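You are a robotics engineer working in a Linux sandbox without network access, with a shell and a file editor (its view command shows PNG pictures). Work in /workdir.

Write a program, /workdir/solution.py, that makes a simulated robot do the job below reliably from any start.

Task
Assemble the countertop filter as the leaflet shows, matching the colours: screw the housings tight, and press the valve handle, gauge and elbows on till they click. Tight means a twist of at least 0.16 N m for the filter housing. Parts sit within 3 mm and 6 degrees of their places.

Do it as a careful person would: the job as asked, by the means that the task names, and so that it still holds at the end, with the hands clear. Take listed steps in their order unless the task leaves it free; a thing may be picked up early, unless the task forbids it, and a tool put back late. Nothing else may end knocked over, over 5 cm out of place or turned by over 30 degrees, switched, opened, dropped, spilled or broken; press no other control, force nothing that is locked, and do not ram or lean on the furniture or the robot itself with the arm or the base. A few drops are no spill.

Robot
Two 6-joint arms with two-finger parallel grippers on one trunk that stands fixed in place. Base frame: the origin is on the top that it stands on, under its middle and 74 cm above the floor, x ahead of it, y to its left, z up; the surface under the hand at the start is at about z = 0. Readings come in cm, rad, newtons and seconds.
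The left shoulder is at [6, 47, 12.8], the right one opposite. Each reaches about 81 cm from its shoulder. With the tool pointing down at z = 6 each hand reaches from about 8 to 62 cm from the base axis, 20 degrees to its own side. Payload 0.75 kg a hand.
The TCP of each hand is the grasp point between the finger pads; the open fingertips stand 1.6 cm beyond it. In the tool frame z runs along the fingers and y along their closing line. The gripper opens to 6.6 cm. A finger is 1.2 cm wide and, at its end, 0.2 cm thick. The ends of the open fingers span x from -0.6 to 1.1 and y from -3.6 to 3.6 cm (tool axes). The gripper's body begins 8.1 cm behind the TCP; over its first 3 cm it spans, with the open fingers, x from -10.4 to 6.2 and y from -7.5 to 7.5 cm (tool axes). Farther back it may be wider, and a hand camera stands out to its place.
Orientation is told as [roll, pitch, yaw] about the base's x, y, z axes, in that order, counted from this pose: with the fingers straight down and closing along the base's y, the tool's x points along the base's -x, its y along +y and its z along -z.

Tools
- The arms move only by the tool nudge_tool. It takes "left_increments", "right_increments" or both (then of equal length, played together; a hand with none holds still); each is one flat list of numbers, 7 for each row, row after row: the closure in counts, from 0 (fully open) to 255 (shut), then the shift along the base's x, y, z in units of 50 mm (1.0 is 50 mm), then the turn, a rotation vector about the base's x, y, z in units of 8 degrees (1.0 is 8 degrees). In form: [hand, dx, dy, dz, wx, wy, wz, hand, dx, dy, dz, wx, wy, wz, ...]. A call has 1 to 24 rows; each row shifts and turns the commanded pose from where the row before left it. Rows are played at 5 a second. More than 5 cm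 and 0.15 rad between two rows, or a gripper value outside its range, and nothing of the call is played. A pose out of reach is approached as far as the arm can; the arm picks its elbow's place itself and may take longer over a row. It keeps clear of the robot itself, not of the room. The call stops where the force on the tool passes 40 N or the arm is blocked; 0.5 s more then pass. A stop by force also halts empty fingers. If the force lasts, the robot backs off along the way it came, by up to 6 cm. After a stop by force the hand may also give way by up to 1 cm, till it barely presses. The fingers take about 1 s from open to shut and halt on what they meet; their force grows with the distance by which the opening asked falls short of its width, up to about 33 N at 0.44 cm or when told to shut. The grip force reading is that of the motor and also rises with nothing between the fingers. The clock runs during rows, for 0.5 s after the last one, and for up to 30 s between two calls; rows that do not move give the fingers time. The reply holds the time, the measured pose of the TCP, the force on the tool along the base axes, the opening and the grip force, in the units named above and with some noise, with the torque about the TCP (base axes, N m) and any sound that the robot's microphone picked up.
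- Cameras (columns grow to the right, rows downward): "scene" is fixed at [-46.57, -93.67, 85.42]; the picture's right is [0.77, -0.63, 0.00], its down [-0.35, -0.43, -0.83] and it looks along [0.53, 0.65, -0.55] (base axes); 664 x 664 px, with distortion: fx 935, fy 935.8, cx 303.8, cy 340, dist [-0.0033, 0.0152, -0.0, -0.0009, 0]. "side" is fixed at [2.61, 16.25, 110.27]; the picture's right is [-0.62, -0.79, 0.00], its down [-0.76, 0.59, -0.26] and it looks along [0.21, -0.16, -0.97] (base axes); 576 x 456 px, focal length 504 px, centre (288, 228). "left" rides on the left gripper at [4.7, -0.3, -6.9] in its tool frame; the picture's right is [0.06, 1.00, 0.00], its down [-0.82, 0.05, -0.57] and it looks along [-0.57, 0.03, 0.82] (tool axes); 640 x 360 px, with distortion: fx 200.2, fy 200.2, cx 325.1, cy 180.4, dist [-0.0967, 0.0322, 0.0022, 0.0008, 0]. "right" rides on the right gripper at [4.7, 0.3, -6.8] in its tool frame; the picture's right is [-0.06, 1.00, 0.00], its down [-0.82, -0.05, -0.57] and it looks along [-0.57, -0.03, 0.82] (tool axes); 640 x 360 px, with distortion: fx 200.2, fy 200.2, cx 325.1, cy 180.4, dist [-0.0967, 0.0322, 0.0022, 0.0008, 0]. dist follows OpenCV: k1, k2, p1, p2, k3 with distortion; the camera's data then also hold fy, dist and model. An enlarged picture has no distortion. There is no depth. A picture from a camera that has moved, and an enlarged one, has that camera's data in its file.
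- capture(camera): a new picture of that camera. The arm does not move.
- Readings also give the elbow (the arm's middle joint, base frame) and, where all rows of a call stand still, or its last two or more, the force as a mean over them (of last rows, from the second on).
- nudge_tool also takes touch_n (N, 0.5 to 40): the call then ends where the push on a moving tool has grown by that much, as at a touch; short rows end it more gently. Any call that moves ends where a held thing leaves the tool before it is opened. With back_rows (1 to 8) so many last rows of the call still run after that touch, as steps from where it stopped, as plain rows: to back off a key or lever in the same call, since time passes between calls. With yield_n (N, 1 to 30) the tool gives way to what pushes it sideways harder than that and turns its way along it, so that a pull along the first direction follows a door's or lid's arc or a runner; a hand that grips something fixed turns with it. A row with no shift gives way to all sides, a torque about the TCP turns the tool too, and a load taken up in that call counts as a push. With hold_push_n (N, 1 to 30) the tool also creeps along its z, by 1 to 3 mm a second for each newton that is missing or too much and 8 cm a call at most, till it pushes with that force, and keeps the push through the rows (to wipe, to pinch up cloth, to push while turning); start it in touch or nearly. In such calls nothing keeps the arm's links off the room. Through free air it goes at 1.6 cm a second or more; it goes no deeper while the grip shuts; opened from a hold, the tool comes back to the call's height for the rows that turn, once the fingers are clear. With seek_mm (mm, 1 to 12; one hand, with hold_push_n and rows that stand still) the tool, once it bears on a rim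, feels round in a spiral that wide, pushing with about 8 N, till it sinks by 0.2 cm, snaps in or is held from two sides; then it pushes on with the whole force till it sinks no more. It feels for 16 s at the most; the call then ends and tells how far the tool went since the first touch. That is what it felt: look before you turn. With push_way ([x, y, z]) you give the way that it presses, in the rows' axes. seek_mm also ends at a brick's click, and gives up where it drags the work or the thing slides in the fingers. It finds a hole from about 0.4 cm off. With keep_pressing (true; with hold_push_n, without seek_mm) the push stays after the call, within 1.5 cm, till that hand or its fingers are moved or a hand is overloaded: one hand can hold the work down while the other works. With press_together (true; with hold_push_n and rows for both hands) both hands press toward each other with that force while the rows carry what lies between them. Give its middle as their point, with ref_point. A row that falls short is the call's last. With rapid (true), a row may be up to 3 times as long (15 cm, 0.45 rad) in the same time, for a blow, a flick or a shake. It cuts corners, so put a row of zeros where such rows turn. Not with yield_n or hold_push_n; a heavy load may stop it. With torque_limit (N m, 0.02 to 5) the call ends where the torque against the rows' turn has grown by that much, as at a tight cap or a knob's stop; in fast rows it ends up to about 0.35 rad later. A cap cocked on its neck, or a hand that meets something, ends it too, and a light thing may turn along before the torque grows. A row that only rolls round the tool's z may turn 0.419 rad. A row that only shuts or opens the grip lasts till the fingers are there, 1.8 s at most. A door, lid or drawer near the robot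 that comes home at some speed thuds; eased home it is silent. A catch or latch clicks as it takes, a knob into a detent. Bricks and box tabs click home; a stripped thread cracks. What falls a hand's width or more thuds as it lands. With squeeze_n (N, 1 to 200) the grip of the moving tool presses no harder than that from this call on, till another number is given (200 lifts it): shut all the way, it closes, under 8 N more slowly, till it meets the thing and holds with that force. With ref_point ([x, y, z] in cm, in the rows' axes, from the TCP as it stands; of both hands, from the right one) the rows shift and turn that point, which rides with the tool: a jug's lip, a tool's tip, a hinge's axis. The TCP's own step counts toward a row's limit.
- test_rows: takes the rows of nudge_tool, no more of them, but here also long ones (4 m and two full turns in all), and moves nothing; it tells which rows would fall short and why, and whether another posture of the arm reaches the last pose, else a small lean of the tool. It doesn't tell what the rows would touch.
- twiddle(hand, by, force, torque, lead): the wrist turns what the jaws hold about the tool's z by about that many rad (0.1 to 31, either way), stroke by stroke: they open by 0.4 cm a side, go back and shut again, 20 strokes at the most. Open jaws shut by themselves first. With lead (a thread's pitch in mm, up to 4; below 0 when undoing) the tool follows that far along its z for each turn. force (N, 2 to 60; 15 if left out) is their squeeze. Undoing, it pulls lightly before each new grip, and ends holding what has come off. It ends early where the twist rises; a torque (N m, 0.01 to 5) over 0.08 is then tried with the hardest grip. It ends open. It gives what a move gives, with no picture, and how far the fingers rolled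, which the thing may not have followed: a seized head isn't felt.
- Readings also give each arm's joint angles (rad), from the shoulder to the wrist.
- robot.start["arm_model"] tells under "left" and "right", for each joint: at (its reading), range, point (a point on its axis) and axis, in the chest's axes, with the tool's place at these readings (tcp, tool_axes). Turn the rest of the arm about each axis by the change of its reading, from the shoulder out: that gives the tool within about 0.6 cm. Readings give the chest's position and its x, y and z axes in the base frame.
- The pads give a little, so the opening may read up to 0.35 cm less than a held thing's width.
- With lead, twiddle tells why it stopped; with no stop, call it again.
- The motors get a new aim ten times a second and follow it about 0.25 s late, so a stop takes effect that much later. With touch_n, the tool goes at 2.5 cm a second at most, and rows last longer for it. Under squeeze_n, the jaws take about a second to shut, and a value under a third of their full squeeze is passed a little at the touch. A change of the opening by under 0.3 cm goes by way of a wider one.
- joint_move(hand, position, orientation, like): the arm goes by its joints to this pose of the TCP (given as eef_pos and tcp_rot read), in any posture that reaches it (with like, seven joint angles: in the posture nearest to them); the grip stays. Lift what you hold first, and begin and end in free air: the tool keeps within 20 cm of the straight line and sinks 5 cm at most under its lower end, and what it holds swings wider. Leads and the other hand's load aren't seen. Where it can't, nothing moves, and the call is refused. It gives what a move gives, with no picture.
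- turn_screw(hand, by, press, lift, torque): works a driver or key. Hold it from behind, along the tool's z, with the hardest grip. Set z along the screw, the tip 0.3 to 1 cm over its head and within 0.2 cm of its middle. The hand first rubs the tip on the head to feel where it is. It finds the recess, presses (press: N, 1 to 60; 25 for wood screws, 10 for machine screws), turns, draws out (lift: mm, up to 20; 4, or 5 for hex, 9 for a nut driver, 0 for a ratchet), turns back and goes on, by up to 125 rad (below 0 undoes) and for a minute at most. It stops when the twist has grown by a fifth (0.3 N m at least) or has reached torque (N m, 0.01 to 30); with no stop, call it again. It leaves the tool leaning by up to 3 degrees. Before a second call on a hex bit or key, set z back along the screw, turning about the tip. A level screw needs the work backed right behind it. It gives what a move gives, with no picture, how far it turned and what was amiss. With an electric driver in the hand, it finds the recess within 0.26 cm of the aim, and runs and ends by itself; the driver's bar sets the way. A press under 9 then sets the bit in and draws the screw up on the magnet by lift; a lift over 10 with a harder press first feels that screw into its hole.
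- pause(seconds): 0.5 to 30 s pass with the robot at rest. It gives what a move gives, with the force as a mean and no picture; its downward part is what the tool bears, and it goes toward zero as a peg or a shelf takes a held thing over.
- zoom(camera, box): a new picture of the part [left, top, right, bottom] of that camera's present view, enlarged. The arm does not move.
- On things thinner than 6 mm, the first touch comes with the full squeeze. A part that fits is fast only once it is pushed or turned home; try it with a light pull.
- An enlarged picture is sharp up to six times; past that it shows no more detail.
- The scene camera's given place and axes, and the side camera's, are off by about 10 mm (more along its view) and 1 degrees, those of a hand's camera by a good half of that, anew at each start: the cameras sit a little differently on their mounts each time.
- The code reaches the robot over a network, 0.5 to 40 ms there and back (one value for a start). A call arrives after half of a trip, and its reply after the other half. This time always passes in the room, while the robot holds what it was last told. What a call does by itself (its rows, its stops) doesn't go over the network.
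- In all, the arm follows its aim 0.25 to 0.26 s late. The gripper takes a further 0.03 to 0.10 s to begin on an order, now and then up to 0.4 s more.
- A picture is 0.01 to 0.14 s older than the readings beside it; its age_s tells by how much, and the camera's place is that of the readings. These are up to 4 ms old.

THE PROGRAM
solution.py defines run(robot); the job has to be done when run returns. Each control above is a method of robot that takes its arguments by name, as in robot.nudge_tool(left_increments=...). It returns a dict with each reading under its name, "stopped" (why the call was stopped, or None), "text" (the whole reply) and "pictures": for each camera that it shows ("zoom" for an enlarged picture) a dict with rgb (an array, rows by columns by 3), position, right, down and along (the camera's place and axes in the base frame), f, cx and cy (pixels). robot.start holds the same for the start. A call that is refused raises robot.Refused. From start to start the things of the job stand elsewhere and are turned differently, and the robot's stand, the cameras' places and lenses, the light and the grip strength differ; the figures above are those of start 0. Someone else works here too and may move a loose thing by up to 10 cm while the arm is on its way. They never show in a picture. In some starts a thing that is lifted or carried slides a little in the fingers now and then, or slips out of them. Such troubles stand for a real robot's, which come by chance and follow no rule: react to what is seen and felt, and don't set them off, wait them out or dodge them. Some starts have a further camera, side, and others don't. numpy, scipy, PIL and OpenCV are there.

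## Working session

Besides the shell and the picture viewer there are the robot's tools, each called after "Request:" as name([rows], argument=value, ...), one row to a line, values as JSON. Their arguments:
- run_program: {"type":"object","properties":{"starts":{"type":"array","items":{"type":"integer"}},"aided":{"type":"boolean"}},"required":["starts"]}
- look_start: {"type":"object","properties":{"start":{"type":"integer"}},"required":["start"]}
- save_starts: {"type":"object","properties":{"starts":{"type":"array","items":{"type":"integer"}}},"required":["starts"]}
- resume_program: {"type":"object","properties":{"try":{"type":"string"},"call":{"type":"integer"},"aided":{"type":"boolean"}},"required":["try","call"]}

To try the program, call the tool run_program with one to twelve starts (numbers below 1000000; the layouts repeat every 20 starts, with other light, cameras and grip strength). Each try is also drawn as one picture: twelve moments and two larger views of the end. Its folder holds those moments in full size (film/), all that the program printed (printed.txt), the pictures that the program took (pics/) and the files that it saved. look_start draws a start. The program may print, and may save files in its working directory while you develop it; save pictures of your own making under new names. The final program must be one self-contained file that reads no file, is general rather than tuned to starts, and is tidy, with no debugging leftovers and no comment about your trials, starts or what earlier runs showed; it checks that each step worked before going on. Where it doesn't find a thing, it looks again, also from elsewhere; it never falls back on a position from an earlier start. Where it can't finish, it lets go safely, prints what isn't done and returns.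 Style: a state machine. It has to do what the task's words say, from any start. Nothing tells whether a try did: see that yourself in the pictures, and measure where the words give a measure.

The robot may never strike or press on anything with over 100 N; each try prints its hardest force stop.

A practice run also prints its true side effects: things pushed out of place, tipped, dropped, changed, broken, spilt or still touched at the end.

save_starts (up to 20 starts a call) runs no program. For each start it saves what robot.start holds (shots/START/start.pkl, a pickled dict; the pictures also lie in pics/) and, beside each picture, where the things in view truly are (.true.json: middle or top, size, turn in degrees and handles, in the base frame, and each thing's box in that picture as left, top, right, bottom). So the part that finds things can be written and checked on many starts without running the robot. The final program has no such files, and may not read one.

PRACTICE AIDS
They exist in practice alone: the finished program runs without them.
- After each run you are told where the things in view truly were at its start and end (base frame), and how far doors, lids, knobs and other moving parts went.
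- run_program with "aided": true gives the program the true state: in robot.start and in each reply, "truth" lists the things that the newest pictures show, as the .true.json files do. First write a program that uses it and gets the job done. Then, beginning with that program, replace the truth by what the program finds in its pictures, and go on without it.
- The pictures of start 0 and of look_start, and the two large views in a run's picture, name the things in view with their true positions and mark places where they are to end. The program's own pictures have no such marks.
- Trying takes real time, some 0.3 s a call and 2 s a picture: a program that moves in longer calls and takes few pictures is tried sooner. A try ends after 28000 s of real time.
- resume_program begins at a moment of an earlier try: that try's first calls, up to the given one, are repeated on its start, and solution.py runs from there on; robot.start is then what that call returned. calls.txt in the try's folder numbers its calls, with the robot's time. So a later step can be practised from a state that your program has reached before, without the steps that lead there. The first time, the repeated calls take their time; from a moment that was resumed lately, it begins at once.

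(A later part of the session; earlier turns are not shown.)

```bash
cd /workdir; ls; wc -l src/*; cat dev/build.sh; cat dev/st.py; cat dev/t57.py
```

```text
__pycache__
dev
pics
runs
shots
solution.py
src
start0
v
    13 src/00_head.py
   103 src/10_geometry.py
   253 src/20_shapes.py
   153 src/25_parts.py
   164 src/30_vision.py
    47 src/40_kinematics.py
   254 src/50_arm.py
   134 src/60_room.py
   281 src/70_search.py
   214 src/80_plan.py
   509 src/90_machine.py
  2125 total
#!/bin/sh
# usage: build.sh [epilogue files]
cd /workdir && cat src/*.py "$@" > solution.py && python3 -m py_compile solution.py
from off import *
import collections,re
def state(file):
    class U(pickle.Unpickler):
        def persistent_load(s,k): return None if k in('robot','pic') else NAMES[k] if k in NAMES else globals()[k[6:]]
    s=object.__new__(Assembly); s.__dict__.update(U(open(file,'rb')).load()); st=pickle.load(open(os.path.dirname(file)+'/start.pkl','rb'))
    for a in s.room.arms: a.lens=Picture(st['pictures'][a.side])
    return s
def first_state(run): return state(min(glob.glob(f'/workdir/runs/{run}/state*_choose.pkl'),key=lambda f:int(re.search(r'state(\d+)_',f).group(1))))
from st import *
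from multiprocessing import Pool
RUNS=[os.path.basename(d) for d in sorted(glob.glob('/workdir/runs/039*'))]
def scene(name,seed):
    rnd=np.random.default_rng(seed); room=first_state(RUNS[seed%len(RUNS)]).room; k=NAMES[name]; job=[j for j in room.jobs if j.kind is k][-1]
    for j in room.jobs[:room.jobs.index(job)]: j.done=True; room.parts.remove([p for p in room.parts if p.kind is j.kind][0])
    part=[p for p in room.parts if p.kind is k][0]; ob=room.obstacles(room.arms[0],part); T=[UPRIGHT,*k.tumbles,*k.tumbles[:1]*2]
    P=np.vstack([k.shape.points]+[s.middle+(s.core-s.middle)/.7 for s in k.shape.solids])
    while True:
        at=turn(Z*rnd.uniform(0,7))@turn(T[rnd.integers(len(T))]); p=np.r_[room.foot[:2,3]+rnd.normal(0,[12,16]),0]
        if not 6<p[0]<55: continue
        on=PLATE.gap(apply(inverse(room.foot),p+Z*2))<-.3; p[2]=3.12*on; pose=k.resting(at,p)
        if ob.clearance(apply(pose,P))>0.03: break
    if rnd.random()<.3 and not on:
        d=turn(Z*rnd.uniform(0,7))[:3,0]*.15
        for _ in range(50):
            if ob.clearance(apply(pose,P)+d)>0.03: pose=shift(d)@pose
    part.pose,part.lost=shift(-.12*on*Z)@pose,False; return room,job,part,ob.clearance(apply(pose,P)),on
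def one(a):
    room,job,part,gap,on=scene(*a); t=time.time(); leg=plan_leg(room,job,part)
    return leg.effort,time.time()-t,f"{a[1]}:{apply(part.pose,part.kind.hull.middle)[:2].round().astype(int)}t{tilt_of(part.pose)/DEG:.0f}{'P' if on else 'g%.1f'%gap}"
if __name__=='__main__':
  for name in('ceramic cartridge','filter housing','valve handle','pressure gauge','blue elbow'):
    R=Pool(2).map(one,[(name,s) for s in range(int(sys.argv[1]))],1); bad=[r[2] for r in R if r[0]==np.inf]
    print(name,len(bad),'of',len(R),'t %.1f'%np.mean([r[1] for r in R]),'plate',sum('P' in b for b in bad),'of',sum('P' in r[2] for r in R),*[b for b in bad if 'P' not in b][:12])
```

```bash
cd /workdir; cat src/00_head* src/10_geometry* src/20_shapes* src/25_parts*
```

```text
"""Assemble the countertop filter."""
import itertools
from contextlib import suppress
from dataclasses import dataclass, field, replace
from enum import Enum, auto
from functools import cached_property, lru_cache, partial

import cv2
import numpy as np
from scipy.optimize import least_squares
from scipy.spatial import ConvexHull
from scipy.spatial.transform import Rotation


# ---------------------------------------------------------------------------
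# Geometry. Lengths are in cm, angles in rad, poses are 4 x 4 matrices.
# ---------------------------------------------------------------------------

DEG = np.pi / 180
X, Y, Z = np.eye(3)


def turn(vector):
    """The pose that turns by a rotation vector."""
    pose = np.eye(4)
    pose[:3, :3] = cv2.Rodrigues(np.asarray(vector, float))[0]
    return pose


def shift(vector):
    pose = np.eye(4)
    pose[:3, 3] = vector
    return pose


def turn_about(point, vector):
    return shift(point) @ turn(vector) @ shift(-np.asarray(point))


def inverse(pose):
    result = np.eye(4)
    result[:3, :3] = pose[:3, :3].T
    result[:3, 3] = -pose[:3, 3] @ pose[:3, :3]
    return result


def apply(pose, points):
    return np.asarray(points, float) @ pose[:3, :3].T + pose[:3, 3]


def rotation_vector(pose):
    return Rotation.from_matrix(pose[:3, :3]).as_rotvec()


def angle_of(pose):
    return norm(rotation_vector(pose))


def norm(vectors):
    return np.sqrt(np.square(vectors).sum(-1))


def unit(vectors):
    return vectors / (norm(vectors)[..., None] + 1e-12)


def wrap(angle, period=2 * np.pi):
    return (angle + period / 2) % period - period / 2


def swing(start, end):
    """The shortest rotation vector from one unit vector to another."""
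    axis = np.cross(start, end)
    return unit(axis) * np.arctan2(norm(axis), start @ end)


def tilt_of(pose):
    return np.arccos(np.clip(pose[2, 2], -1, 1))


def stands(pose):
    return tilt_of(pose) < 30 * DEG


def yaw_of(pose):
    """The turn about the vertical that is left when the pose's tilt is taken out."""
    return np.arctan2(pose[1, 0] - pose[0, 1], pose[0, 0] + pose[1, 1])


def upright(place, yaw=0.0):
    return shift(place) @ turn(Z * yaw)


def level(pose):
    return upright(pose[:3, 3], yaw_of(pose))


def blend(start, end, share):
    """A pose on the straight way from one pose to another."""
    return (shift(share * (end[:3, 3] - start[:3, 3]))
            @ turn_about(start[:3, 3], share * rotation_vector(end @ inverse(start))) @ start)


def circle(radius, z=0.0, centre=(0, 0), start=0.0, end=360.0, count=49):
    angles = np.linspace(start, end, count) * DEG
    return np.c_[centre[0] + radius * np.cos(angles), centre[1] + radius * np.sin(angles), np.full(count, z)]


def lathe(profile, centre=(0, 0), count=49):
    """The points of a round body, from its (radius, z) pairs."""
    return np.vstack([circle(radius, z, centre, count=count)[1:] for radius, z in profile])


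def box(xs, ys, zs):
    return np.array(list(itertools.product(xs, ys, zs)), float)


# ---------------------------------------------------------------------------
# What the things look like
# ---------------------------------------------------------------------------

@dataclass(frozen=True)
class Paint:
    """A colour and the step in log(R), log(G), log(B) that marks its border.

    `bounds` takes log(R/G), log(B/G) and log(G), and gives values that are all above zero for this colour.
    """
    bounds: object
    lead: tuple = None
    step: float = 0.15
    leeway: float = 0.12

    def covers(self, logs, leeway=None):
        green = logs[..., 1]
        margin = np.minimum.reduce(self.bounds(logs[..., 0] - green, logs[..., 2] - green, green))
        return margin > -(self.leeway if leeway is None else leeway)

    def contrast(self, inside, outside):
        change = inside - outside
        return (norm(change) if self.lead is None else change @ np.float32(self.lead)) / self.step


RED = Paint(lambda r, b, g: [r - 0.42, r + b - 0.27], (1, -1.5, 0.5), 0.2)
BLUE = Paint(lambda r, b, g: [b - 0.16, b - r - 0.3], (-0.5, -0.5, 1), 0.2)
PALE_SKY = Paint(lambda r, b, g: [b, b - r - 0.05], (-0.6, 0, 1), 0.06, 0.08)
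ORANGE = Paint(lambda r, b, g: [r - 0.42, -b - 0.3, 0.27 - abs(r + b)], (1, -1, 0), 0.12)
YELLOW = Paint(lambda r, b, g: [-b - r - 0.42, r], (-0.5, 1.5, -1), 0.2)
BRASS = replace(YELLOW, step=0.12, leeway=0.15)
GREENER = Paint(lambda r, b, g: [-r - b - 0.16], (-1, 1, 0), 0.06, 0)
TEAL = Paint(lambda r, b, g: [-r - 0.08, 0.05 - b])
SCALE = Paint(lambda r, b, g: [np.hypot(r - 0.06, b + 0.1) - 0.3], (0, 0, -1), 0.2)
BLACK = Paint(lambda r, b, g: [(4.25 - g) / 6, 0.15 - abs(r - 0.05), 0.17 - abs(b + 0.05)], (0, -1, 0), 0.22, 0.06)
WHITE = Paint(lambda r, b, g: [(g - 4.4) / 8, 0.11 - abs(r - 0.07), 0.12 - abs(b + 0.08)], None, 0.17, 0.04)
CREAM = Paint(WHITE.bounds, (1, 0, 0), 0.08, 0.06)
GREY = Paint(lambda r, b, g: [(g - 4.0) / 8, 0.1 - abs(r), 0.11 - abs(b + 0.04)], (-1, 0, 1), 0.15, 0.05)
GLASS = Paint(lambda r, b, g: [g], None, 0.04)
DARKER = Paint(lambda r, b, g: [g], (0, -1, 0))
SHADE = Paint(lambda r, b, g: [g], None, 0.1)
METAL = Paint(lambda r, b, g: [0.25 - r], None, 0.2)
STEEL = Paint(lambda r, b, g: [0.15 - abs(r - 0.08), 0.17 - abs(b + 0.07)], None, 0.2, 0.14)


class Solid:
    """A convex body. Its outline depends on where it is seen from."""

    def __init__(self, points, paint=None, weight=1.0):
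        self.points, self.paint, self.weight = np.asarray(points, float), paint, weight

    @cached_property
    def planes(self):
        """The faces, without those that are nearly parallel to a larger one."""
        hull = ConvexHull(self.points)
        corners = self.points[hull.simplices]
        areas = norm(np.cross(corners[:, 1] - corners[:, 0], corners[:, 2] - corners[:, 0]))
        kept = np.empty((0, 4))
        for plane in hull.equations[np.argsort(-areas)]:
            if (kept[:, :3] @ plane[:3] < 0.97).all():
                kept = np.vstack([kept, plane])
        return kept

    @cached_property
    def middle(self):
        return (self.points.min(0) + self.points.max(0)) / 2

    @cached_property
    def radius(self):
        return norm(self.points - self.middle).max()

    @cached_property
    def core(self):
        """Points scattered through its inside."""
        random = np.random.default_rng(0)
        (one, other), shares = random.choice(self.points - self.middle, (2, 60)), random.random((60, 1))
        return self.middle + 0.7 * (shares * one + (1 - shares) * other)

    def outline(self, pose):
        """Starts and ends of the border's pieces, with the paint on their left in the picture."""
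        seen = apply(pose, self.points)
        points, seen = self.points[seen[:, 2] > 0.5], seen[seen[:, 2] > 0.5]
        if len(points) < 3:
            return points[:0], points[:0]
        order = cv2.convexHull(np.float32(1000 * seen[:, :2] / seen[:, 2:]), clockwise=True, returnPoints=False).ravel()
        return points[order], points[np.roll(order, -1)]

    def hides(self, pose, seen, margin, reach=1.0):
        """Which of the lines of sight, followed to `reach` times their length, pass through the body."""
        normals = self.planes[:, :3] @ pose[:3, :3].T
        room = margin - self.planes[:, 3] + normals @ pose[:3, 3]
        rate = seen @ normals.T
        crossing = room / np.where(abs(rate) < 1e-9, 1e-9, rate)
        enter = np.where(rate < 0, crossing, 0).max(1)
        leave = np.where(rate >= 0, crossing, reach).min(1)
        return np.maximum(enter, 0) < np.minimum(leave, reach)

    def gap(self, points):
        """A lower bound of the points' distances from the body, below zero inside it."""
        return (points @ self.planes[:, :3].T + self.planes[:, 3]).max(-1)


class Patch:
    """A flat, painted area, given by its border, anticlockwise as seen from the side that it faces."""

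    def __init__(self, points, paint, weight=1.0):
        self.points, self.paint, self.weight = np.asarray(points, float), paint, weight
        self.facing = unit(np.cross(self.points[:-1], self.points[1:]).sum(0))

    def outline(self, pose):
        count = len(self.points) - 1 if unit(inverse(pose)[:3, 3] - self.points.mean(0)) @ self.facing > 0.15 else 0
        return self.points[:count], self.points[1:count + 1]


def band(inner, outer, z, start=0, end=360):
    """The border of a piece of a flat ring."""
    points = np.vstack([circle(outer, z, start=start, end=end), circle(inner, z, start=end, end=start)])
    return np.vstack([points, points[:1]])


class Bore:
    """A round hole along z through which the background shows."""

    def __init__(self, radius, bottom, top, paint, weight=1.0):
        self.rim, self.ends, self.paint, self.weight = circle(radius)[::-1], (bottom, top), paint, weight

    def outline(self, pose):
        starts, ends = self.rim[:-1].copy(), self.rim[1:].copy()
        wall_shows = ((inverse(pose)[:3, 3] - starts) * starts).sum(1) < 0
        starts[:, 2] = ends[:, 2] = np.where(wall_shows, *self.ends)
        return starts, ends


@dataclass
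class Shape:
    solids: list
    borders: list

    @cached_property
    def points(self):
        return np.vstack([solid.points for solid in self.solids])


PLATE_TOP = 3.0
SOCKETS = {"sediment": (-8.8, 2.8), "carbon": (0.0, 2.8), "ceramic": (8.8, 2.8)}
STUBS = {"red": (-12.2, -4.2), "valve": (-4.4, -4.2), "gauge": (4.4, -4.2), "blue": (12.2, -4.2)}


def foot_shape():
    """Its origin is the middle of the plate's top; x runs from IN to OUT, y from the stubs to the sockets."""
    corners = [(x * 13.37, y * 5.17) for x in (-1, 1) for y in (-1, 1)]
    plate = Solid(np.vstack([lathe([(1.63, -2.35), (1.63, -0.15), (1.48, 0)], at, 25) for at in corners]), GREY, 0.4)
    rings = [Patch(circle(3.3, 0, SOCKETS[name], count=97), paint)
             for name, paint in (("sediment", CREAM), ("carbon", DARKER), ("ceramic", ORANGE))]
    discs = [Solid(lathe([(1.1, 0), (1.1, 0.44), (1.04, 0.5)], STUBS[name]), paint)
             for name, paint in (("red", RED), ("valve", YELLOW), ("blue", BLUE))]
    discs.append(Solid(lathe([(1.1, 0), (1.1, 0.44), (1.04, 0.5)], STUBS["gauge"]), DARKER, 0.3))
    pins = [Solid(lathe([(radius, 0.5), (radius, top - 0.1), (radius - 0.1, top)], STUBS[name], 25), YELLOW, 0.5)
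            for name, radius, top in (("red", 0.4, 1.8), ("gauge", 0.55, 1.7), ("blue", 0.4, 1.8))]
    blade = Solid(box((-0.5, 0.5), (-0.2, 0.2), (0.5, 1.5)) + [*STUBS["valve"], 0])
    necks = [Solid(lathe([(2.33, 0), (2.33, 1.2)], at), METAL, 0.6) for at in SOCKETS.values()]
    mouths = [Patch(circle(1.95, 1.2, at), SHADE, 0.4) for at in SOCKETS.values()]
    spigots = [Solid(lathe([(0.65, 0), (0.65, 2.4)], at, 25)) for at in SOCKETS.values()]
    dark_socket = Solid(lathe([(3.3, -0.2), (3.3, -0.1)], SOCKETS["carbon"], 25), BLACK)
    return Shape([*discs, *pins, blade, *necks, *spigots, dark_socket], [plate, *rings, *discs, *pins, *necks, *mouths])


def leaflet_shape():
    """Its origin is the middle of the lower edge; it leans back toward +x."""
    sheet = [(0, 21, 0), (0, -21, 0), (13.9, -21, 26.3), (13.9, 21, 26.3), (0, 21, 0)]
    return Shape([Solid([*sheet, (19.3, -21, 0), (19.3, 21, 0)])], [Patch(sheet, WHITE)])


def cartridge_shape(paint):
    solids = [Solid(lathe([(radius, bottom), (radius, top)]), paint, weight)
              for radius, bottom, top, weight in ((1.8, 0, 0.5, 1.5), (1.74, 0.5, 7.7, 0.6), (1.8, 7.7, 8.2, 1))]
    return Shape(solids, [*solids, Patch(circle(1.8, 8.2), SHADE, 0.5), Patch(circle(0.9, 8.2), SHADE, 0.5)])


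def housing_shape():
    collar = Solid(lathe([(2.87, 0), (2.87, 1.6)]), PALE_SKY)
    tube = Solid(lathe([(2.7, 1.6), (2.7, 9.05)]), GLASS, 0.5)
    body = Solid(lathe([(2.87, 0), (2.87, 1.6), (2.7, 9.3)], count=25), GLASS)
    return Shape([body], [collar, Bore(2.39, 0, 1.6, PALE_SKY), tube, Patch(circle(2.42, 9.0), GLASS, 0.2)])


def housing_sketch():
    return Shape([], [Patch(band(2.38, 2.88, 1.6), PALE_SKY), Solid(lathe([(2.7, 0), (2.7, 9.1)]), GLASS, 0.2)])


def handle_shape():
    body = Solid(np.vstack([box((-x, x), (-y, y), [z]) for z, cut in ((0, 0.08), (0.08, 0), (1.52, 0), (1.6, 0.08))
                            for x, y in ((0.54, 0.6 - cut), (2.12 - cut, 0.345 - cut), (2.2 - cut, 0.265 - cut))]), YELLOW)
    slot = Patch([(x * 0.54, y * 0.24, 0) for x, y in ((-1, -1), (-1, 1), (1, 1), (1, -1), (-1, -1))], SHADE, 1.5)
    return Shape([body], [body, slot])


def gauge_shape(dial):
    """Without the marks of its dial it looks the same in any turn about its axis."""
    head = Solid(lathe([(2.0, 1.4), (2.0, 2.72)]), STEEL, 0.3)
    stem = Solid(lathe([(1.1, 0), (1.1, 1.4)], count=25), BRASS)
    marks = [Patch(band(1.36, 1.64, 2.72, start, end), paint)
             for start, end, paint in ((-40, 220, SCALE), (-40, 5, RED), (5, 50, YELLOW))]
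    face = [*marks, Patch(circle(0.19, 2.72), DARKER)] if dial else [Patch(circle(1.82, 2.72), WHITE, 0.6)]
    underside = [Patch(circle(radius, z)[::-1], paint, 0.6)
                 for radius, z, paint in ((2.0, 1.4, SHADE), (1.08, 0, BRASS), (0.66, 0, DARKER))]
    return Shape([head, stem], [head, stem, *face, *underside])


def gauge_sketch():
    return Shape([], [Patch(circle(1.95, 2.75), WHITE, 0.5), Patch(circle(1.75, 2.72, start=60, end=210), GREENER, 2)])


def elbow_shape(paint):
    """Its spout points along -y. Its glossy sides mirror the table, so they may look far from their paint."""
    dome = [(0.39 + 0.46 * np.cos(angle), 2.64 + 0.46 * np.sin(angle)) for angle in np.linspace(0, np.pi / 2, 6)]
    sideways = shift(Z * 2.22) @ turn(X * np.pi / 2)
    barrel = Solid(lathe([(0.85, 0), *dome], count=33), replace(paint, step=0.13, leeway=0.5))
    spout = Solid(apply(sideways, lathe([(0.72, 0), (0.72, 1.9)], count=33)), replace(paint, step=0.15, leeway=0.3))
    collet = Solid(apply(sideways, lathe([(0.625, 1.9), (0.625, 2.24)], count=33)), SHADE, 0.7)
    holes = [Patch(apply(sideways, circle(0.3, 2.24)), DARKER), Patch(circle(0.5)[::-1], DARKER)]
    return Shape([barrel, spout, collet], [barrel, spout, collet, *holes])


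@lru_cache(maxsize=64)
def finger_shape(width):
    """Both fingers in the tool's frame; their borders are those of the last 3 cm."""
    def section(side, z, xs, ys):
        return box(xs, [side * (width / 2 + 0.06 + y) for y in ys], [z])

    tips, roots = [], []
    for side in (-1, 1):
        middle = section(side, -1.4, (-1.67, 1.41), (0.41, 1.62))
        tips.append(Solid(np.vstack([section(side, 1.6, (-0.38, 0.78), (0, 0.35)), middle]), BLACK))
        roots.append(Solid(np.vstack([middle, section(side, -3.4, (-2.6, 2.1), (0.6, 2.7)),
                                      section(side, -5.3, (-3.2, 3.1), (0.7, 3.1)), section(side, -7.7, (-2.3, 2.3), (0.7, 3.1))])))
    return Shape(tips + roots, tips)


@lru_cache(maxsize=64)
def hand_points(width):
    """Points all over the fingers, the gripper's body, its cameras and the wrist, in the tool's frame."""
    def spread(low, high):
        return np.linspace(low, high, int(np.ceil((high - low) / 1.9)) + 1)

    points = [np.linspace(near, far, 4) for solid in finger_shape(width).solids
              for near, far in zip(solid.points, solid.points[4:])]
    points += [(one + other) / 2 for start in (0, 1) for one, other in zip(points[start::4], points[start + 2::4])]
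    for extents in (((-2.2, 2.2), (-7.5, 7.5), (-9.6, -7.7)), ((4.3, 6.4), (-1.9, 1.9), (-8.5, -6.6)),
                    ((-10.4, -2.9), (-2.8, 2.8), (-14.2, -10.5)), ((-2.8, 2.8), (-3.7, 3.7), (-22, -14.5))):
        points.append(box(*(spread(*extent) for extent in extents)))
    return np.unique(np.vstack(points).round(2), axis=0)


# ---------------------------------------------------------------------------
# The parts and the steps of the leaflet
# ---------------------------------------------------------------------------

@dataclass(frozen=True)
class Pinch:
    """Where the pads can meet a part. Without a closing line, any line across the part's axis will do."""
    point: tuple
    width: float
    line: tuple = None
    effort: float = 0.0

    @property
    def opening(self):
        return min(self.width + 2, FULL_WIDTH)


@dataclass(frozen=True)
class Gate:
    """A height over the plate at which a part's underside must be within `play` of its seat's axis."""
    height: float
    play: float = 0.06


@dataclass(eq=False)
class Kind:
    """`marks` gives a point for each telling paint, and `period` the turn after which the part is the same again.

    `home` is the height of its underside over the plate when it sits, and `tumbles` are the turns that lead
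    to the other ways in which it can lie. A `sketch` stands in for borders too fine to be seen from afar,
    and `fallen` for those that matter only while it stands.
    """
    shape: Shape
    marks: dict
    pinches: list
    period: float
    gates: list
    home: float
    tumbles: list
    clear_share: float = 0.75
    sketch: Shape = None
    fallen: Shape = None

    @property
    def snaps(self):
        """Whether it is pressed onto one of the foot's stubs."""
        return self.home > 0

    @cached_property
    def hull(self):
        return Solid(self.shape.points)

    @cached_property
    def screens(self):
        """The bodies that hide what is behind it."""
        return [solid for solid in self.shape.solids if solid.paint is not GLASS] or self.shape.borders[:1]

    @cached_property
    def silhouette(self):
        return Shape(self.shape.solids, [border for border in self.shape.borders if isinstance(border, Solid)])

    def from_afar(self, pose):
        return (self.sketch or self.shape) if stands(pose) else self.silhouette

    def close_by(self, pose):
        return self.shape if stands(pose) else self.fallen or self.shape

    def is_propped(self, pose):
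        """Whether it is tilted in a way in which it can't lie on a level surface."""
        tilt = tilt_of(pose)
        return min(abs(tilt - rest) for rest in (0, np.pi, *map(norm, self.tumbles))) > 7 * DEG

    def top(self, pose):
        return apply(pose, self.shape.points)[:, 2].max()

    def bottom(self, pose):
        return apply(pose, self.shape.points)[:, 2].min()

    def resting(self, attitude, place=(0, 0, 0)):
        """The pose with which it lies, so turned, on a point of a level surface."""
        return shift(place - np.r_[apply(attitude, self.hull.middle)[:2], self.bottom(attitude)]) @ attitude


def cartridge(paint):
    return Kind(cartridge_shape(paint), marks={paint: (0, 0, 5.0)}, pinches=[Pinch((0, 0, 6.1), 3.5)], period=0,
                gates=[Gate(2.4, 0.08)], home=0, tumbles=[X * np.pi / 2])


def elbow(paint):
    return Kind(elbow_shape(paint), marks={paint: (0, 0, 2.0)}, period=2 * np.pi,
                pinches=[Pinch((0, 0, 1.6), 1.7, (1, 0, 0)), Pinch((0, -0.53, 2.05), 2.75, (0, 1, 0), 1.0)],
                gates=[Gate(1.8)], home=0.5, tumbles=[Y * np.pi / 2, -Y * np.pi / 2, Y * np.pi])


HOUSING = Kind(housing_shape(), marks={PALE_SKY: (0, 2.7, 1.4)}, pinches=[Pinch((0, 0, 7.0), 5.4)], period=0,
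               gates=[Gate(8.2, 0.3), Gate(1.2)], home=0, tumbles=[X * np.pi / 2, X * np.pi],
               clear_share=0.6, sketch=housing_sketch())
HANDLE = Kind(handle_shape(), marks={YELLOW: (0, 0, 0.8)}, period=np.pi,
              pinches=[Pinch((0, 0, 0.85), 1.2, (0, 1, 0)), Pinch((0, 0, 0.85), 4.4, (1, 0, 0), 1.5)],
              gates=[Gate(1.5)], home=0.5, tumbles=[X * np.pi / 2, X * np.pi])
GAUGE = Kind(gauge_shape(dial=True), marks={WHITE: (0, 0, 2.7), YELLOW: (0.85, 0, 0.2)}, period=2 * np.pi,
             pinches=[Pinch((0, 0, 1.9), 4.0)], gates=[Gate(1.7)], home=0.5,
             tumbles=[X * np.pi / 2, X * 58 * DEG, X * np.pi], clear_share=0.65,
             sketch=gauge_sketch(), fallen=gauge_shape(dial=False))
CARTRIDGES = {"sediment": cartridge(WHITE), "carbon": cartridge(BLACK), "ceramic": cartridge(ORANGE)}
ELBOWS = {"red": elbow(RED), "blue": elbow(BLUE)}
PLAINEST_FIRST = [CARTRIDGES["ceramic"], *ELBOWS.values(), HANDLE, CARTRIDGES["carbon"], HOUSING, CARTRIDGES["sediment"], GAUGE]
FOOT, LEAFLET = foot_shape(), leaflet_shape()
PLATE = FOOT.borders[0]
THREAD_LENGTH, THREAD_TURN = 0.9, 6 * np.pi


@dataclass(eq=False)
class Part:
    """A loose part. While it is lost, its pose is only the place at which to begin looking.

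    `snags` are the closing lines along which the fingers didn't get round it.
    """
    kind: Kind
    pose: np.ndarray = field(default_factory=lambda: shift(X * 30))
    lost: bool = True
    sought: bool = False
    snags: list = field(default_factory=list)


@dataclass(eq=False)
class Job:
    """A seat on the foot. Its part is first seated, then fast (clicked or screwed tight), and done once checked."""
    step: int
    name: str
    kind: Kind
    place: tuple
    seated: bool = False
    fast: bool = False
    done: bool = False
    turned: float = 0.0
    twist: float = 0.0
    attempts: int = 0
    doubts: int = 0
    setbacks: int = 0

    def seat(self, height):
        return shift([*self.place, height])


def list_jobs():
    return [*(Job(2, f"{name} cartridge", kind, SOCKETS[name]) for name, kind in CARTRIDGES.items()),
            *(Job(3, f"housing of the {name} cartridge", HOUSING, place) for name, place in SOCKETS.items()),
            Job(4, "valve handle", HANDLE, STUBS["valve"]),
            Job(5, "gauge", GAUGE, STUBS["gauge"]),
            *(Job(6, f"{name} elbow", kind, STUBS[name]) for name, kind in ELBOWS.items())]
```

```bash
cd /workdir; cat src/30_vision* src/40_kin* src/50_arm*
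```

```text
# ---------------------------------------------------------------------------
# Vision: shapes are fitted to the borders of their paint
# ---------------------------------------------------------------------------

class Picture:
    def __init__(self, data):
        self.rgb = cv2.GaussianBlur(np.float32(data["rgb"]), (0, 0), 0.7)
        self.logs = np.log(self.rgb + 8)
        self.size = np.array(self.rgb.shape[1::-1])
        self.focal = np.array([data["f"], data.get("fy", data["f"])])
        self.centre = np.array([data["cx"], data["cy"]])
        self.distortion = np.array(data.get("dist", np.zeros(5)), float)
        self.pose = shift(data["position"])
        self.pose[:3, :3] = Rotation.from_matrix(np.array([data["right"], data["down"], data["along"]]).T).as_matrix()

    def remove_cast(self, cast):
        self.logs -= np.float32(cast)
        self.rgb = np.exp(self.logs) - 8

    def project(self, points):
        """Pixels of points in the camera's frame."""
        x, y = np.moveaxis(np.clip(points[..., :2] / np.maximum(points[..., 2:], 0.1), -4, 4), -1, 0)
        k1, k2, p1, p2, k3 = self.distortion
        r = x * x + y * y
        gain = 1 + r * (k1 + r * (k2 + r * k3))
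        return self.centre + self.focal * np.stack([x * gain + 2 * p1 * x * y + p2 * (r + 2 * x * x),
                                                    y * gain + 2 * p2 * x * y + p1 * (r + 2 * y * y)], -1)

    def rays(self, pixels):
        """Lines of sight in the camera's frame."""
        flat = (np.reshape(pixels, (-1, 1, 2)) - self.centre) / self.focal
        flat = cv2.undistortPointsIter(flat, np.eye(3), self.distortion, None, None, (cv2.TERM_CRITERIA_COUNT, 30, 0))
        return np.c_[flat[:, 0], np.ones(len(flat))]

    def shows(self, pixels, margin=3):
        return ((pixels > margin) & (pixels < self.size - 1 - margin)).all(-1)

    def values(self, image, points):
        """What an image of this picture's size holds where points of the camera's frame show."""
        columns, rows = np.clip(np.rint(self.project(points)), 0, self.size - 1).astype(int).T
        return image[rows, columns]

    def find_border(self, pixels, normals, paint, reach):
        """How far out along each normal the paint ends, and where such an end was found."""
        offsets = np.arange(-np.ceil(reach) - 3, np.ceil(reach) + 3.1, 0.5)
        where = np.float32(pixels[:, None] + offsets[:, None] * normals[:, None])
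        colours = np.maximum(cv2.remap(self.rgb, where, None, cv2.INTER_CUBIC, borderMode=cv2.BORDER_REPLICATE), 0)
        logs = np.log(colours + 8)
        slope = norm(colours[:, 5:-3] - colours[:, 3:-5])
        before, here, after = slope[:, :-2], slope[:, 1:-1], slope[:, 2:]
        inside, outside, offsets = logs[:, :-10], logs[:, 10:], offsets[5:-5]
        contrast = paint.contrast(inside, outside)
        steep = 5 * here > norm(colours[:, :-10] - colours[:, 10:])
        valid = (here >= before) & (here > after) & steep & (contrast > 1) & paint.covers(inside)
        merit = np.where(valid, np.sqrt(np.clip(contrast, 0, 4) * here) * np.exp(-(offsets / reach) ** 2), 0)
        best = np.arange(len(pixels)), merit.argmax(1)
        bend = np.minimum(before[best] - 2 * here[best] + after[best], -1e-6)
        return offsets[best[1]] + np.clip(0.25 * (before[best] - after[best]) / bend, -0.5, 0.5), valid[best]


def border_samples(picture, shape, pose, blockers):
    """For each border: points of it that show, with their pixels and outward normals."""
    bodies = [*((solid, pose) for solid in shape.solids if solid.paint is not GLASS), *blockers]
    middles = np.reshape([apply(place, solid.middle) for solid, place in bodies], (-1, 3))
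    grazing = np.square(middles).sum(1) - np.square([solid.radius for solid, _ in bodies])
    for border in shape.borders:
        starts, ends = border.outline(pose)
        if not len(starts):
            continue
        lengths = norm(unit(apply(pose, ends)) - unit(apply(pose, starts))) * picture.focal[0] + 1e-9
        total = np.r_[0, np.cumsum(lengths)]
        along = np.arange(0, total[-1], np.clip(total[-1] / 150, 1.5, 6))
        piece = np.searchsorted(total, along, "right") - 1
        directions = (ends - starts)[piece]
        points = starts[piece] + directions * ((along - total[piece]) / lengths[piece])[:, None]
        seen = apply(pose, points)
        keep = np.flatnonzero(picture.shows(picture.project(seen)) & (seen[:, 2] > 1))
        for solid, place in itertools.compress(bodies, (np.square(unit(seen[keep]) @ middles.T) > grazing).any(0)):
            alike = solid.paint is not None and solid.paint.bounds is border.paint.bounds
            if solid is not border or place is not pose:
                keep = keep[~solid.hides(place, seen[keep], 0.03 * alike if place is pose else 0.08, 9.0 if alike else 0.995)]
        if len(keep):
            pixels = picture.project(seen[keep])
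            tangents = unit(picture.project(apply(pose, points[keep] + 1e-3 * unit(directions[keep]))) - pixels)
            yield border, points[keep], pixels, np.c_[-tangents[:, 1], tangents[:, 0]]


@dataclass
class Fit:
    """A pose, with the amount of border that should show at it and the amount that does."""
    pose: np.ndarray
    shown: float = 0.0
    expected: float = 0.0
    covariance: np.ndarray = field(default_factory=lambda: np.eye(6))

    @property
    def share(self):
        return self.shown / (self.expected + 4)

    @property
    def merit(self):
        return self.shown - 0.45 * self.expected


def best_of(fits):
    return max(fits, key=lambda fit: fit.merit + 20 * fit.share, default=Fit(np.eye(4)))


def sweep(picture, shape, pose, offsets, gap, blockers=()):
    """Find the best shift of a pose, comparing colours `gap` to either side of the borders."""
    shown, expected = np.zeros(len(offsets)), 0.0
    for border, points, _, normals in border_samples(picture, shape, pose, blockers):
        stride = 1 + len(points) // 50
        seen, normals = apply(pose, points[::stride]), normals[::stride]
        pixels = picture.project(np.float32(seen + offsets[:, None]))
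        normals = normals * np.maximum(1.5, gap * picture.focal[0] / seen[:, 2:])
        inside, outside = (cv2.remap(picture.logs, np.float32(pixels + way * normals), None, cv2.INTER_LINEAR) for way in (-1, 1))
        evidence = np.clip(border.paint.contrast(inside, outside) / 2, 0, 1) * border.paint.covers(inside)
        shown += border.weight * stride * (evidence * picture.shows(pixels + normals, 0)).sum(1)
        expected += border.weight * stride * len(seen)
    return Fit(shift(offsets[shown.argmax()]) @ pose, shown.max(), expected)


def match_borders(picture, shape, pose, blockers, reach):
    """For each border point that is found: the point, the plane of sight through it, its weight and its spread."""
    found, expected = [np.empty((0, 8))], 0.0
    for border, points, pixels, normals in border_samples(picture, shape, pose, blockers):
        scale = picture.focal[0] / np.median(apply(pose, points)[:, 2])
        span = np.clip(reach * scale, max(2, 0.05 * scale), 60)
        offsets, valid = picture.find_border(pixels, normals, border.paint, span)
        expected += border.weight * len(points)
        if valid.any():
            pixels, normals = (pixels + offsets[:, None] * normals)[valid], normals[valid]
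            rays = picture.rays(pixels)
            planes = np.cross(rays, picture.rays(pixels + np.c_[normals[:, 1], -normals[:, 0]]))
            planes /= (planes * picture.rays(pixels + normals)).sum(1)[:, None]
            found.append(np.c_[points[valid], planes, np.tile([border.weight, span / 3], (len(rays), 1))])
    return np.vstack(found), expected


def fit_shape(picture, shape, guess, prior, blockers=(), reach=0.5, slack=(0.1, 0.1, 0.1, 2, 2, 2)):
    """Refine a shape's pose in the camera's frame.

    `reach` is how far off the guess may look, `slack` how far the pose may turn about and
    shift along the shape's own axes from `prior`.
    """
    pose, stiffness = guess, 1 / np.square(slack)
    for narrowing in (1, 0.7, 0.45, 0.25, 0.12, 0, 0):
        found, expected = match_borders(picture, shape, pose, blockers, narrowing * reach)
        if len(found) < 10:
            return Fit(guess, 0.0, expected)
        points, planes, trust, spread = found[:, :3], found[:, 3:6], found[:, 6], found[:, 7]
        for _ in range(4):
            seen = apply(pose, points)
            errors = (planes * seen).sum(1) / seen[:, 2]
            rates = planes @ pose[:3, :3] / seen[:, 2:]
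            rates = np.c_[np.cross(points, rates), rates]
            weights = trust / (1 + (errors / spread) ** 2) ** 2 / (2 * spread) ** 2
            drift = inverse(prior) @ pose
            covariance = np.linalg.inv(rates.T @ (rates * weights[:, None]) + np.diag(stiffness))
            step = -covariance @ (rates.T @ (weights * errors) + stiffness * np.r_[rotation_vector(drift), drift[:3, 3]])
            pose = pose @ shift(step[3:]) @ turn(step[:3])
    return Fit(pose, trust[abs(errors) < 1.8 * spread].sum(), expected, covariance)

# ---------------------------------------------------------------------------
# Kinematics
# ---------------------------------------------------------------------------

POINT_DOWN = turn(Y * np.pi)
FLANGE = turn(Y * np.pi / 2)
MOVING_JOINTS = [0, 1, 3, 4, 5, 6]


class Linkage:
    """Waist, shoulder, elbow and a wrist whose three axes meet; the left arm mirrors the right."""

    def __init__(self, model, chest):
        points, at = np.array(model["point"]), model["at"]
        side = model["axis"][0][2]
        self.signs = np.array([side, 1, 1, side, 1, side])
        self.limits = np.array(model["range"])[MOVING_JOINTS]
        self.shoulder = points[1] + chest
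        self.upper, self.fore, self.tool = norm(np.diff([points[1], points[3], points[5], model["tcp"]], axis=0))
        upper, heading = points[3] - points[1], side * at[0]
        self.crook = np.arctan2(upper[0] * np.cos(heading) + upper[1] * np.sin(heading), upper[2]) - at[1]

    def pose(self, joints):
        waist, shoulder, elbow, roll, pitch, spin = joints
        return (upright(self.shoulder, waist) @ turn(Y * (shoulder + self.crook)) @ shift(Z * self.upper)
                @ turn(Y * (elbow - self.crook - np.pi / 2)) @ shift(X * self.fore)
                @ turn(X * roll) @ turn(Y * pitch) @ turn(X * spin) @ shift(X * self.tool) @ FLANGE)

    def levers(self, joints):
        """How far out the wrist is from the shoulder and from the elbow, in arm segments."""
        fore = np.sin(joints[1] + joints[2])
        return np.array([0, np.sin(joints[1] + self.crook) + fore, fore, 0, 0, 0])

    def stretch(self, pose):
        """How much farther the wrist could go from the shoulder."""
        return self.upper + self.fore - norm(apply(pose, -Z * self.tool) - self.shoulder)

    def joints(self, pose):
        wrist = apply(pose, -Z * self.tool) - self.shoulder
        span = min(norm(wrist), self.upper + self.fore - 1e-6)
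        waist = np.arctan2(wrist[1], wrist[0])
        bend = np.arccos((span ** 2 - self.upper ** 2 - self.fore ** 2) / (2 * self.upper * self.fore))
        lean = np.arctan2(norm(wrist[:2]), wrist[2]) - np.arctan2(self.fore * np.sin(bend), self.upper + self.fore * np.cos(bend))
        rest = inverse(turn(Z * waist) @ turn(Y * (lean + bend - np.pi / 2))) @ pose @ inverse(FLANGE)
        return np.array([waist, lean - self.crook, bend + self.crook, np.arctan2(rest[1, 0], -rest[2, 0]),
                         np.arccos(np.clip(rest[0, 0], -1, 1)), np.arctan2(rest[0, 1], rest[0, 2])])


# ---------------------------------------------------------------------------
# One arm with its gripper and camera
# ---------------------------------------------------------------------------

FULL_WIDTH = 6.6
PAD = np.array([0.15, 0, 1.3])
JOINT_SPRINGS = np.array([43, 200, 190, 50, 37, 15])
JOINT_FRICTION = np.array([6, 1, 1, 2.5, 1.5, 6]) / 1000
JOINT_MARGINS = np.array([0.2, 0.03, 0.035, 0.6, 0.04, 0.13])
ERROR_SPREAD = np.r_[[0.03] * 6, 0.01, 0.01, [0.008] * 3, [0.12] * 3]
ROOM_FRONT, ROOM_LEFT = 66.0, 61.0


class Setback(Exception):
    """A step didn't work."""


class Blocked(Setback):
    """There is no clear way to a pose, and nothing has moved."""


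def tool_pose(pad, yaw, lean=0.0):
    """The pose with the pads at a point; a lean above zero swings the fingers away from the camera's side."""
    return upright(pad, yaw) @ turn(-Y * lean) @ POINT_DOWN @ shift(-PAD)


class Arm:
    """Poses are true ones: `errors` holds the joints' offsets, their sag and the tool's offset from the readings."""

    def __init__(self, robot, side):
        self.robot, self.side = robot, side
        self.linkage = Linkage(robot.start["arm_model"][side], np.array(robot.start["chest position"]))
        self.errors, self.cast = np.zeros(len(ERROR_SPREAD)), np.zeros(3)
        self.closure, self.sounds = 0.0, []
        self.take_readings(robot.start)
        self.aim, self.trim, self.adrift = self.joints, np.zeros(6), True
        self.lens = Picture(robot.start["pictures"][side])
        self.mount = self.given_mount = inverse(self.lens.pose) @ self.linkage.pose(self.joints)

    def take_readings(self, reply):
        self.width = float(reply[f"{self.side}_width"])
        self.force, self.torque = np.array(reply[f"{self.side}_ft_force"]), np.array(reply[f"{self.side}_wrist_torque"])
        attitude = turn(Rotation.from_euler("xyz", reply[f"{self.side}_tcp_rot"]).as_rotvec())
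        self.joints = self.linkage.joints(shift(reply[f"{self.side}_eef_pos"]) @ attitude @ POINT_DOWN)
        self.take_sounds(reply)

    def take_sounds(self, reply):
        if reply.get("heard"):
            self.sounds.append((str(reply["heard"]), self.pose[:3, 3]))

    def drift(self, joints, errors):
        return errors[:6] + self.linkage.levers(joints) * [0, *errors[6:8], 0, 0, 0]

    def pose_at(self, joints, errors=None):
        errors = self.errors if errors is None else errors
        return self.linkage.pose(joints + self.drift(joints, errors)) @ shift(errors[11:]) @ turn(errors[8:11])

    def joints_for(self, pose):
        joints = self.linkage.joints(pose @ turn(-self.errors[8:11]) @ shift(-self.errors[11:]))
        return joints - self.drift(joints - self.drift(joints, self.errors), self.errors)

    @property
    def pose(self):
        return self.pose_at(self.joints)

    @property
    def camera(self):
        return self.pose @ inverse(self.mount)

    @property
    def twist(self):
        return abs(self.torque @ self.pose[:3, 2])

    def sag(self, joints):
        return 0.012 * self.linkage.levers(joints)

    def reaches(self, pose, spare, margins=JOINT_MARGINS):
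        """Whether the joints have room to spare at a pose, with the back of the upper arm off the wall."""
        if self.linkage.stretch(pose) < spare:
            return False
        joints = self.joints_for(pose)
        back = self.linkage.shoulder[1] + self.linkage.upper * np.sin(joints[1]) * np.sin(joints[0])
        return bool((joints > self.linkage.limits[:, 0] + margins).all() and (joints < self.linkage.limits[:, 1] - margins).all()
                    and joints[4] > 0.3 and back < ROOM_LEFT - 2.5)

    def eased(self, pose, pivot=PAD, spare=0.5):
        """The pose, leant about a point of the tool as little as brings it within reach, or None."""
        across = unit(np.cross(Z, pose[:3, 3] - self.linkage.shoulder))
        for lean in sorted(np.arange(-30, 31) * 1.5 * DEG, key=abs):
            leant = turn_about(apply(pose, pivot), across * lean) @ pose
            if self.reaches(leant, spare):
                return leant
        return None

    def station(self, radius, heading, height, lean=0.0):
        """A pose that faces away from the shoulder; the heading counts toward the other arm."""
        heading *= -np.sign(self.linkage.shoulder[1])
        place = self.linkage.shoulder[:2] + radius * np.array([np.cos(heading), np.sin(heading)])
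        return tool_pose([*place, height], heading, lean)

    def reset(self, pose):
        """Go to a pose by the joints, after which the aim is known exactly."""
        aim = self.joints_for(pose)
        aim -= self.sag(aim)
        pose, like = self.linkage.pose(aim), np.insert(aim * self.linkage.signs, 2, 0)
        angles = Rotation.from_matrix((pose @ inverse(POINT_DOWN))[:3, :3]).as_euler("xyz")
        self.take_readings(self.robot.joint_move(hand=self.side, position=pose[:3, 3].tolist(),
                                                 orientation=angles.tolist(), like=like.tolist()))
        self.aim, self.adrift = aim, False

    def play(self, aims, **options):
        """Send aims as rows. The robot rounds each shift to 0.01 cm, so the places are rounded first."""
        for first in range(0, len(aims), 24):
            batch, rows = aims[first:first + 24], []
            for before, after in itertools.pairwise(map(self.linkage.pose, [self.aim, *batch])):
                rows += [self.closure, *(after.round(2) - before.round(2))[:3, 3] / 5,
                         *rotation_vector(after @ inverse(before)) / (8 * DEG)]
            reply = self.robot.nudge_tool(**{f"{self.side}_increments": [float(value) for value in rows]}, **options)
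            self.take_readings(reply)
            self.aim = batch[-1]
            if reply["stopped"] or "out of reach" in reply["text"]:
                self.aim, self.adrift = self.joints - self.sag(self.joints), True
                raise Setback(reply["stopped"] or "a pose was out of reach")

    def follow(self, way, step, push=0.0, **options):
        """Pass through closely spaced joint angles, by `step` cm a row at most, and slowly near both ends.

        The aims run ahead of the joints by as much as weight and friction hold them back, and by a push downward.
        """
        aims, drag = [self.aim], np.zeros(6)
        for before, joints in itertools.pairwise([self.joints, *way]):
            drag, sag = np.clip(drag + (joints - before) / 0.002, -1, 1), self.sag(joints)
            aims.append(joints - sag + drag * (JOINT_FRICTION + 0.55 * abs(sag)) + self.trim + self.yielding(joints, push))
        pairs = list(itertools.pairwise(map(self.linkage.pose, aims)))
        lengths = np.array([norm((after - before)[:3, 3]) for before, after in pairs])
        angles = np.array([norm(rotation_vector(after @ inverse(before))) for before, after in pairs])
        covered = np.cumsum(lengths) - lengths / 2
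        steps = np.minimum(step, 0.7 + 0.5 * np.minimum(covered, lengths.sum() - covered))
        rows = np.r_[0, np.cumsum(np.maximum(lengths / steps, angles / 0.13) + 1e-6)]
        times = np.linspace(0, rows[-1], int(np.ceil(rows[-1])) + 1)[1:]
        self.play([*np.array([np.interp(times, rows, values) for values in np.transpose(aims)]).T, aims[-1]], **options)

    def move(self, goal, push=0.0, **options):
        """Move straight to a pose, and learn from how far the joints that moved end from it."""
        start, before = self.pose, self.joints
        way = [self.joints_for(blend(start, goal, share)) for share in np.linspace(0, 1, 13)[1:]]
        self.follow(way, 0.6, push, **options)
        if not push:
            self.trim = np.clip(self.trim + 0.5 * (way[-1] - self.joints) * (abs(way[-1] - before) > 0.003), -0.008, 0.008)

    def steer(self, goal, point, push=0.0):
        """Move toward a pose so that a point of the tool gets where the pose has it.

        Small sideways errors are left to the wrist, whose joints stick the least.
        """
        pose, target = self.pose, apply(goal, point)
        twist = rotation_vector(goal @ inverse(pose))
        if norm((target - apply(pose, point))[:2]) < 0.4 and norm(twist[:2]) < 1.5 * DEG:
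            pose = turn_about(apply(pose, point), Z * twist[2]) @ pose
            wrist, here = apply(pose, -Z * self.linkage.tool), apply(pose, point)
            goal = turn_about(wrist, np.cross(Z, target - here) / (here - wrist)[2]) @ pose
            goal = shift(target - apply(goal, point)) @ goal
        self.move(goal, push)

    def yielding(self, joints, force):
        """How far the joints give way under a push of the tool straight down."""
        if not force:
            return 0.0
        heights = [apply(self.linkage.pose(joints + change), PAD)[2] for change in 1e-4 * np.eye(7, 6)]
        return -force * (np.array(heights[:6]) - heights[6]) / 1e-2 / JOINT_SPRINGS

    def set_opening(self, width):
        """The opening that the next move brings about."""
        self.closure = np.clip(255 * (1 - width / FULL_WIDTH), 0, 255)

    def grip(self, width):
        self.set_opening(width)
        self.play([self.aim] * 3)

    def look(self, points=None):
        """A view from the hand's camera: all of it, or an enlargement of some points in the room."""
        if points is None:
            reply = self.robot.capture(camera=self.side)
        else:
            pixels, size = self.lens.project(apply(inverse(self.camera), points)), self.lens.size
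            half = size * np.clip(((np.ptp(pixels, axis=0) + 24) / size).max(), 1 / 6, 0.9) / 2
            middle = np.clip((pixels.min(0) + pixels.max(0)) / 2, half, size - half)
            reply = self.robot.zoom(camera=self.side, box=[int(value) for value in (*(middle - half), *(middle + half))])
        self.take_sounds(reply)
        picture = Picture(reply["pictures"][self.side if points is None else "zoom"])
        picture.remove_cast(self.cast)
        self.joints = self.linkage.joints(picture.pose @ self.given_mount)
        return View(self, picture, self.joints, round(self.width, 1))


@dataclass(eq=False)
class View:
    """A picture with the arm's state. Its methods take and give poses in the room."""
    arm: Arm
    picture: Picture
    joints: np.ndarray
    width: float

    @property
    def camera(self):
        return self.arm.pose_at(self.joints) @ inverse(self.arm.mount)

    def blockers(self, things):
        to_camera = inverse(self.camera)
        return ([(solid, self.arm.mount) for solid in finger_shape(self.width).solids]
                + [(solid, to_camera @ pose) for solid, pose in things])

    def fit(self, shape, guess, things=(), prior=None, **options):
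        camera = self.camera
        prior = inverse(camera) @ (guess if prior is None else prior)
        fit = fit_shape(self.picture, shape, inverse(camera) @ guess, prior, self.blockers(things), **options)
        return replace(fit, pose=camera @ fit.pose)

    def sweep(self, shape, pose, offsets, gap, things=()):
        camera = self.camera
        fit = sweep(self.picture, shape, inverse(camera) @ pose, offsets @ camera[:3, :3], gap, self.blockers(things))
        return replace(fit, pose=camera @ fit.pose)

    def values(self, image, points):
        return self.picture.values(image, apply(inverse(self.camera), points))

    def shows(self, points, things=()):
        """Which of the points are in plain view."""
        seen = apply(inverse(self.camera), points)
        plain = self.picture.shows(self.picture.project(seen)) & (seen[:, 2] > 3)
        lines = unit(seen)
        for solid, place in self.blockers(things):
            middle = apply(place, solid.middle)
            near = plain & (np.square(lines @ middle) > middle @ middle - solid.radius ** 2)
            plain[near] = ~solid.hides(place, seen[near], 0.1)
        return plain

    def weigh(self, kind, fit, things):
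        """A part's fit, marked down where the inside of its outline doesn't show its paints."""
        solids, shares = kind.shape.solids, [1.0]
        for bounds, paint in {solid.paint.bounds: solid.paint for solid in solids}.items():
            points = apply(fit.pose, np.vstack([solid.core for solid in solids if solid.paint.bounds is bounds]))
            others = [(solid, fit.pose) for solid in solids if solid.paint.bounds is not bounds]
            points = points[self.shows(points, [*things, *others])]
            if len(points) > 12:
                shares.append(paint.covers(self.values(self.picture.logs, points), 0.05).mean())
        return replace(fit, shown=fit.shown * np.interp(min(shares), (0.15, 0.6), (0.2, 1)))

    def overlooks(self, points):
        """Whether the camera looks down on points steeply enough."""
        camera = self.camera[:3, 3]
        return norm(points[..., :2] - camera[:2]) < 1.1 * camera[2] + 4
```

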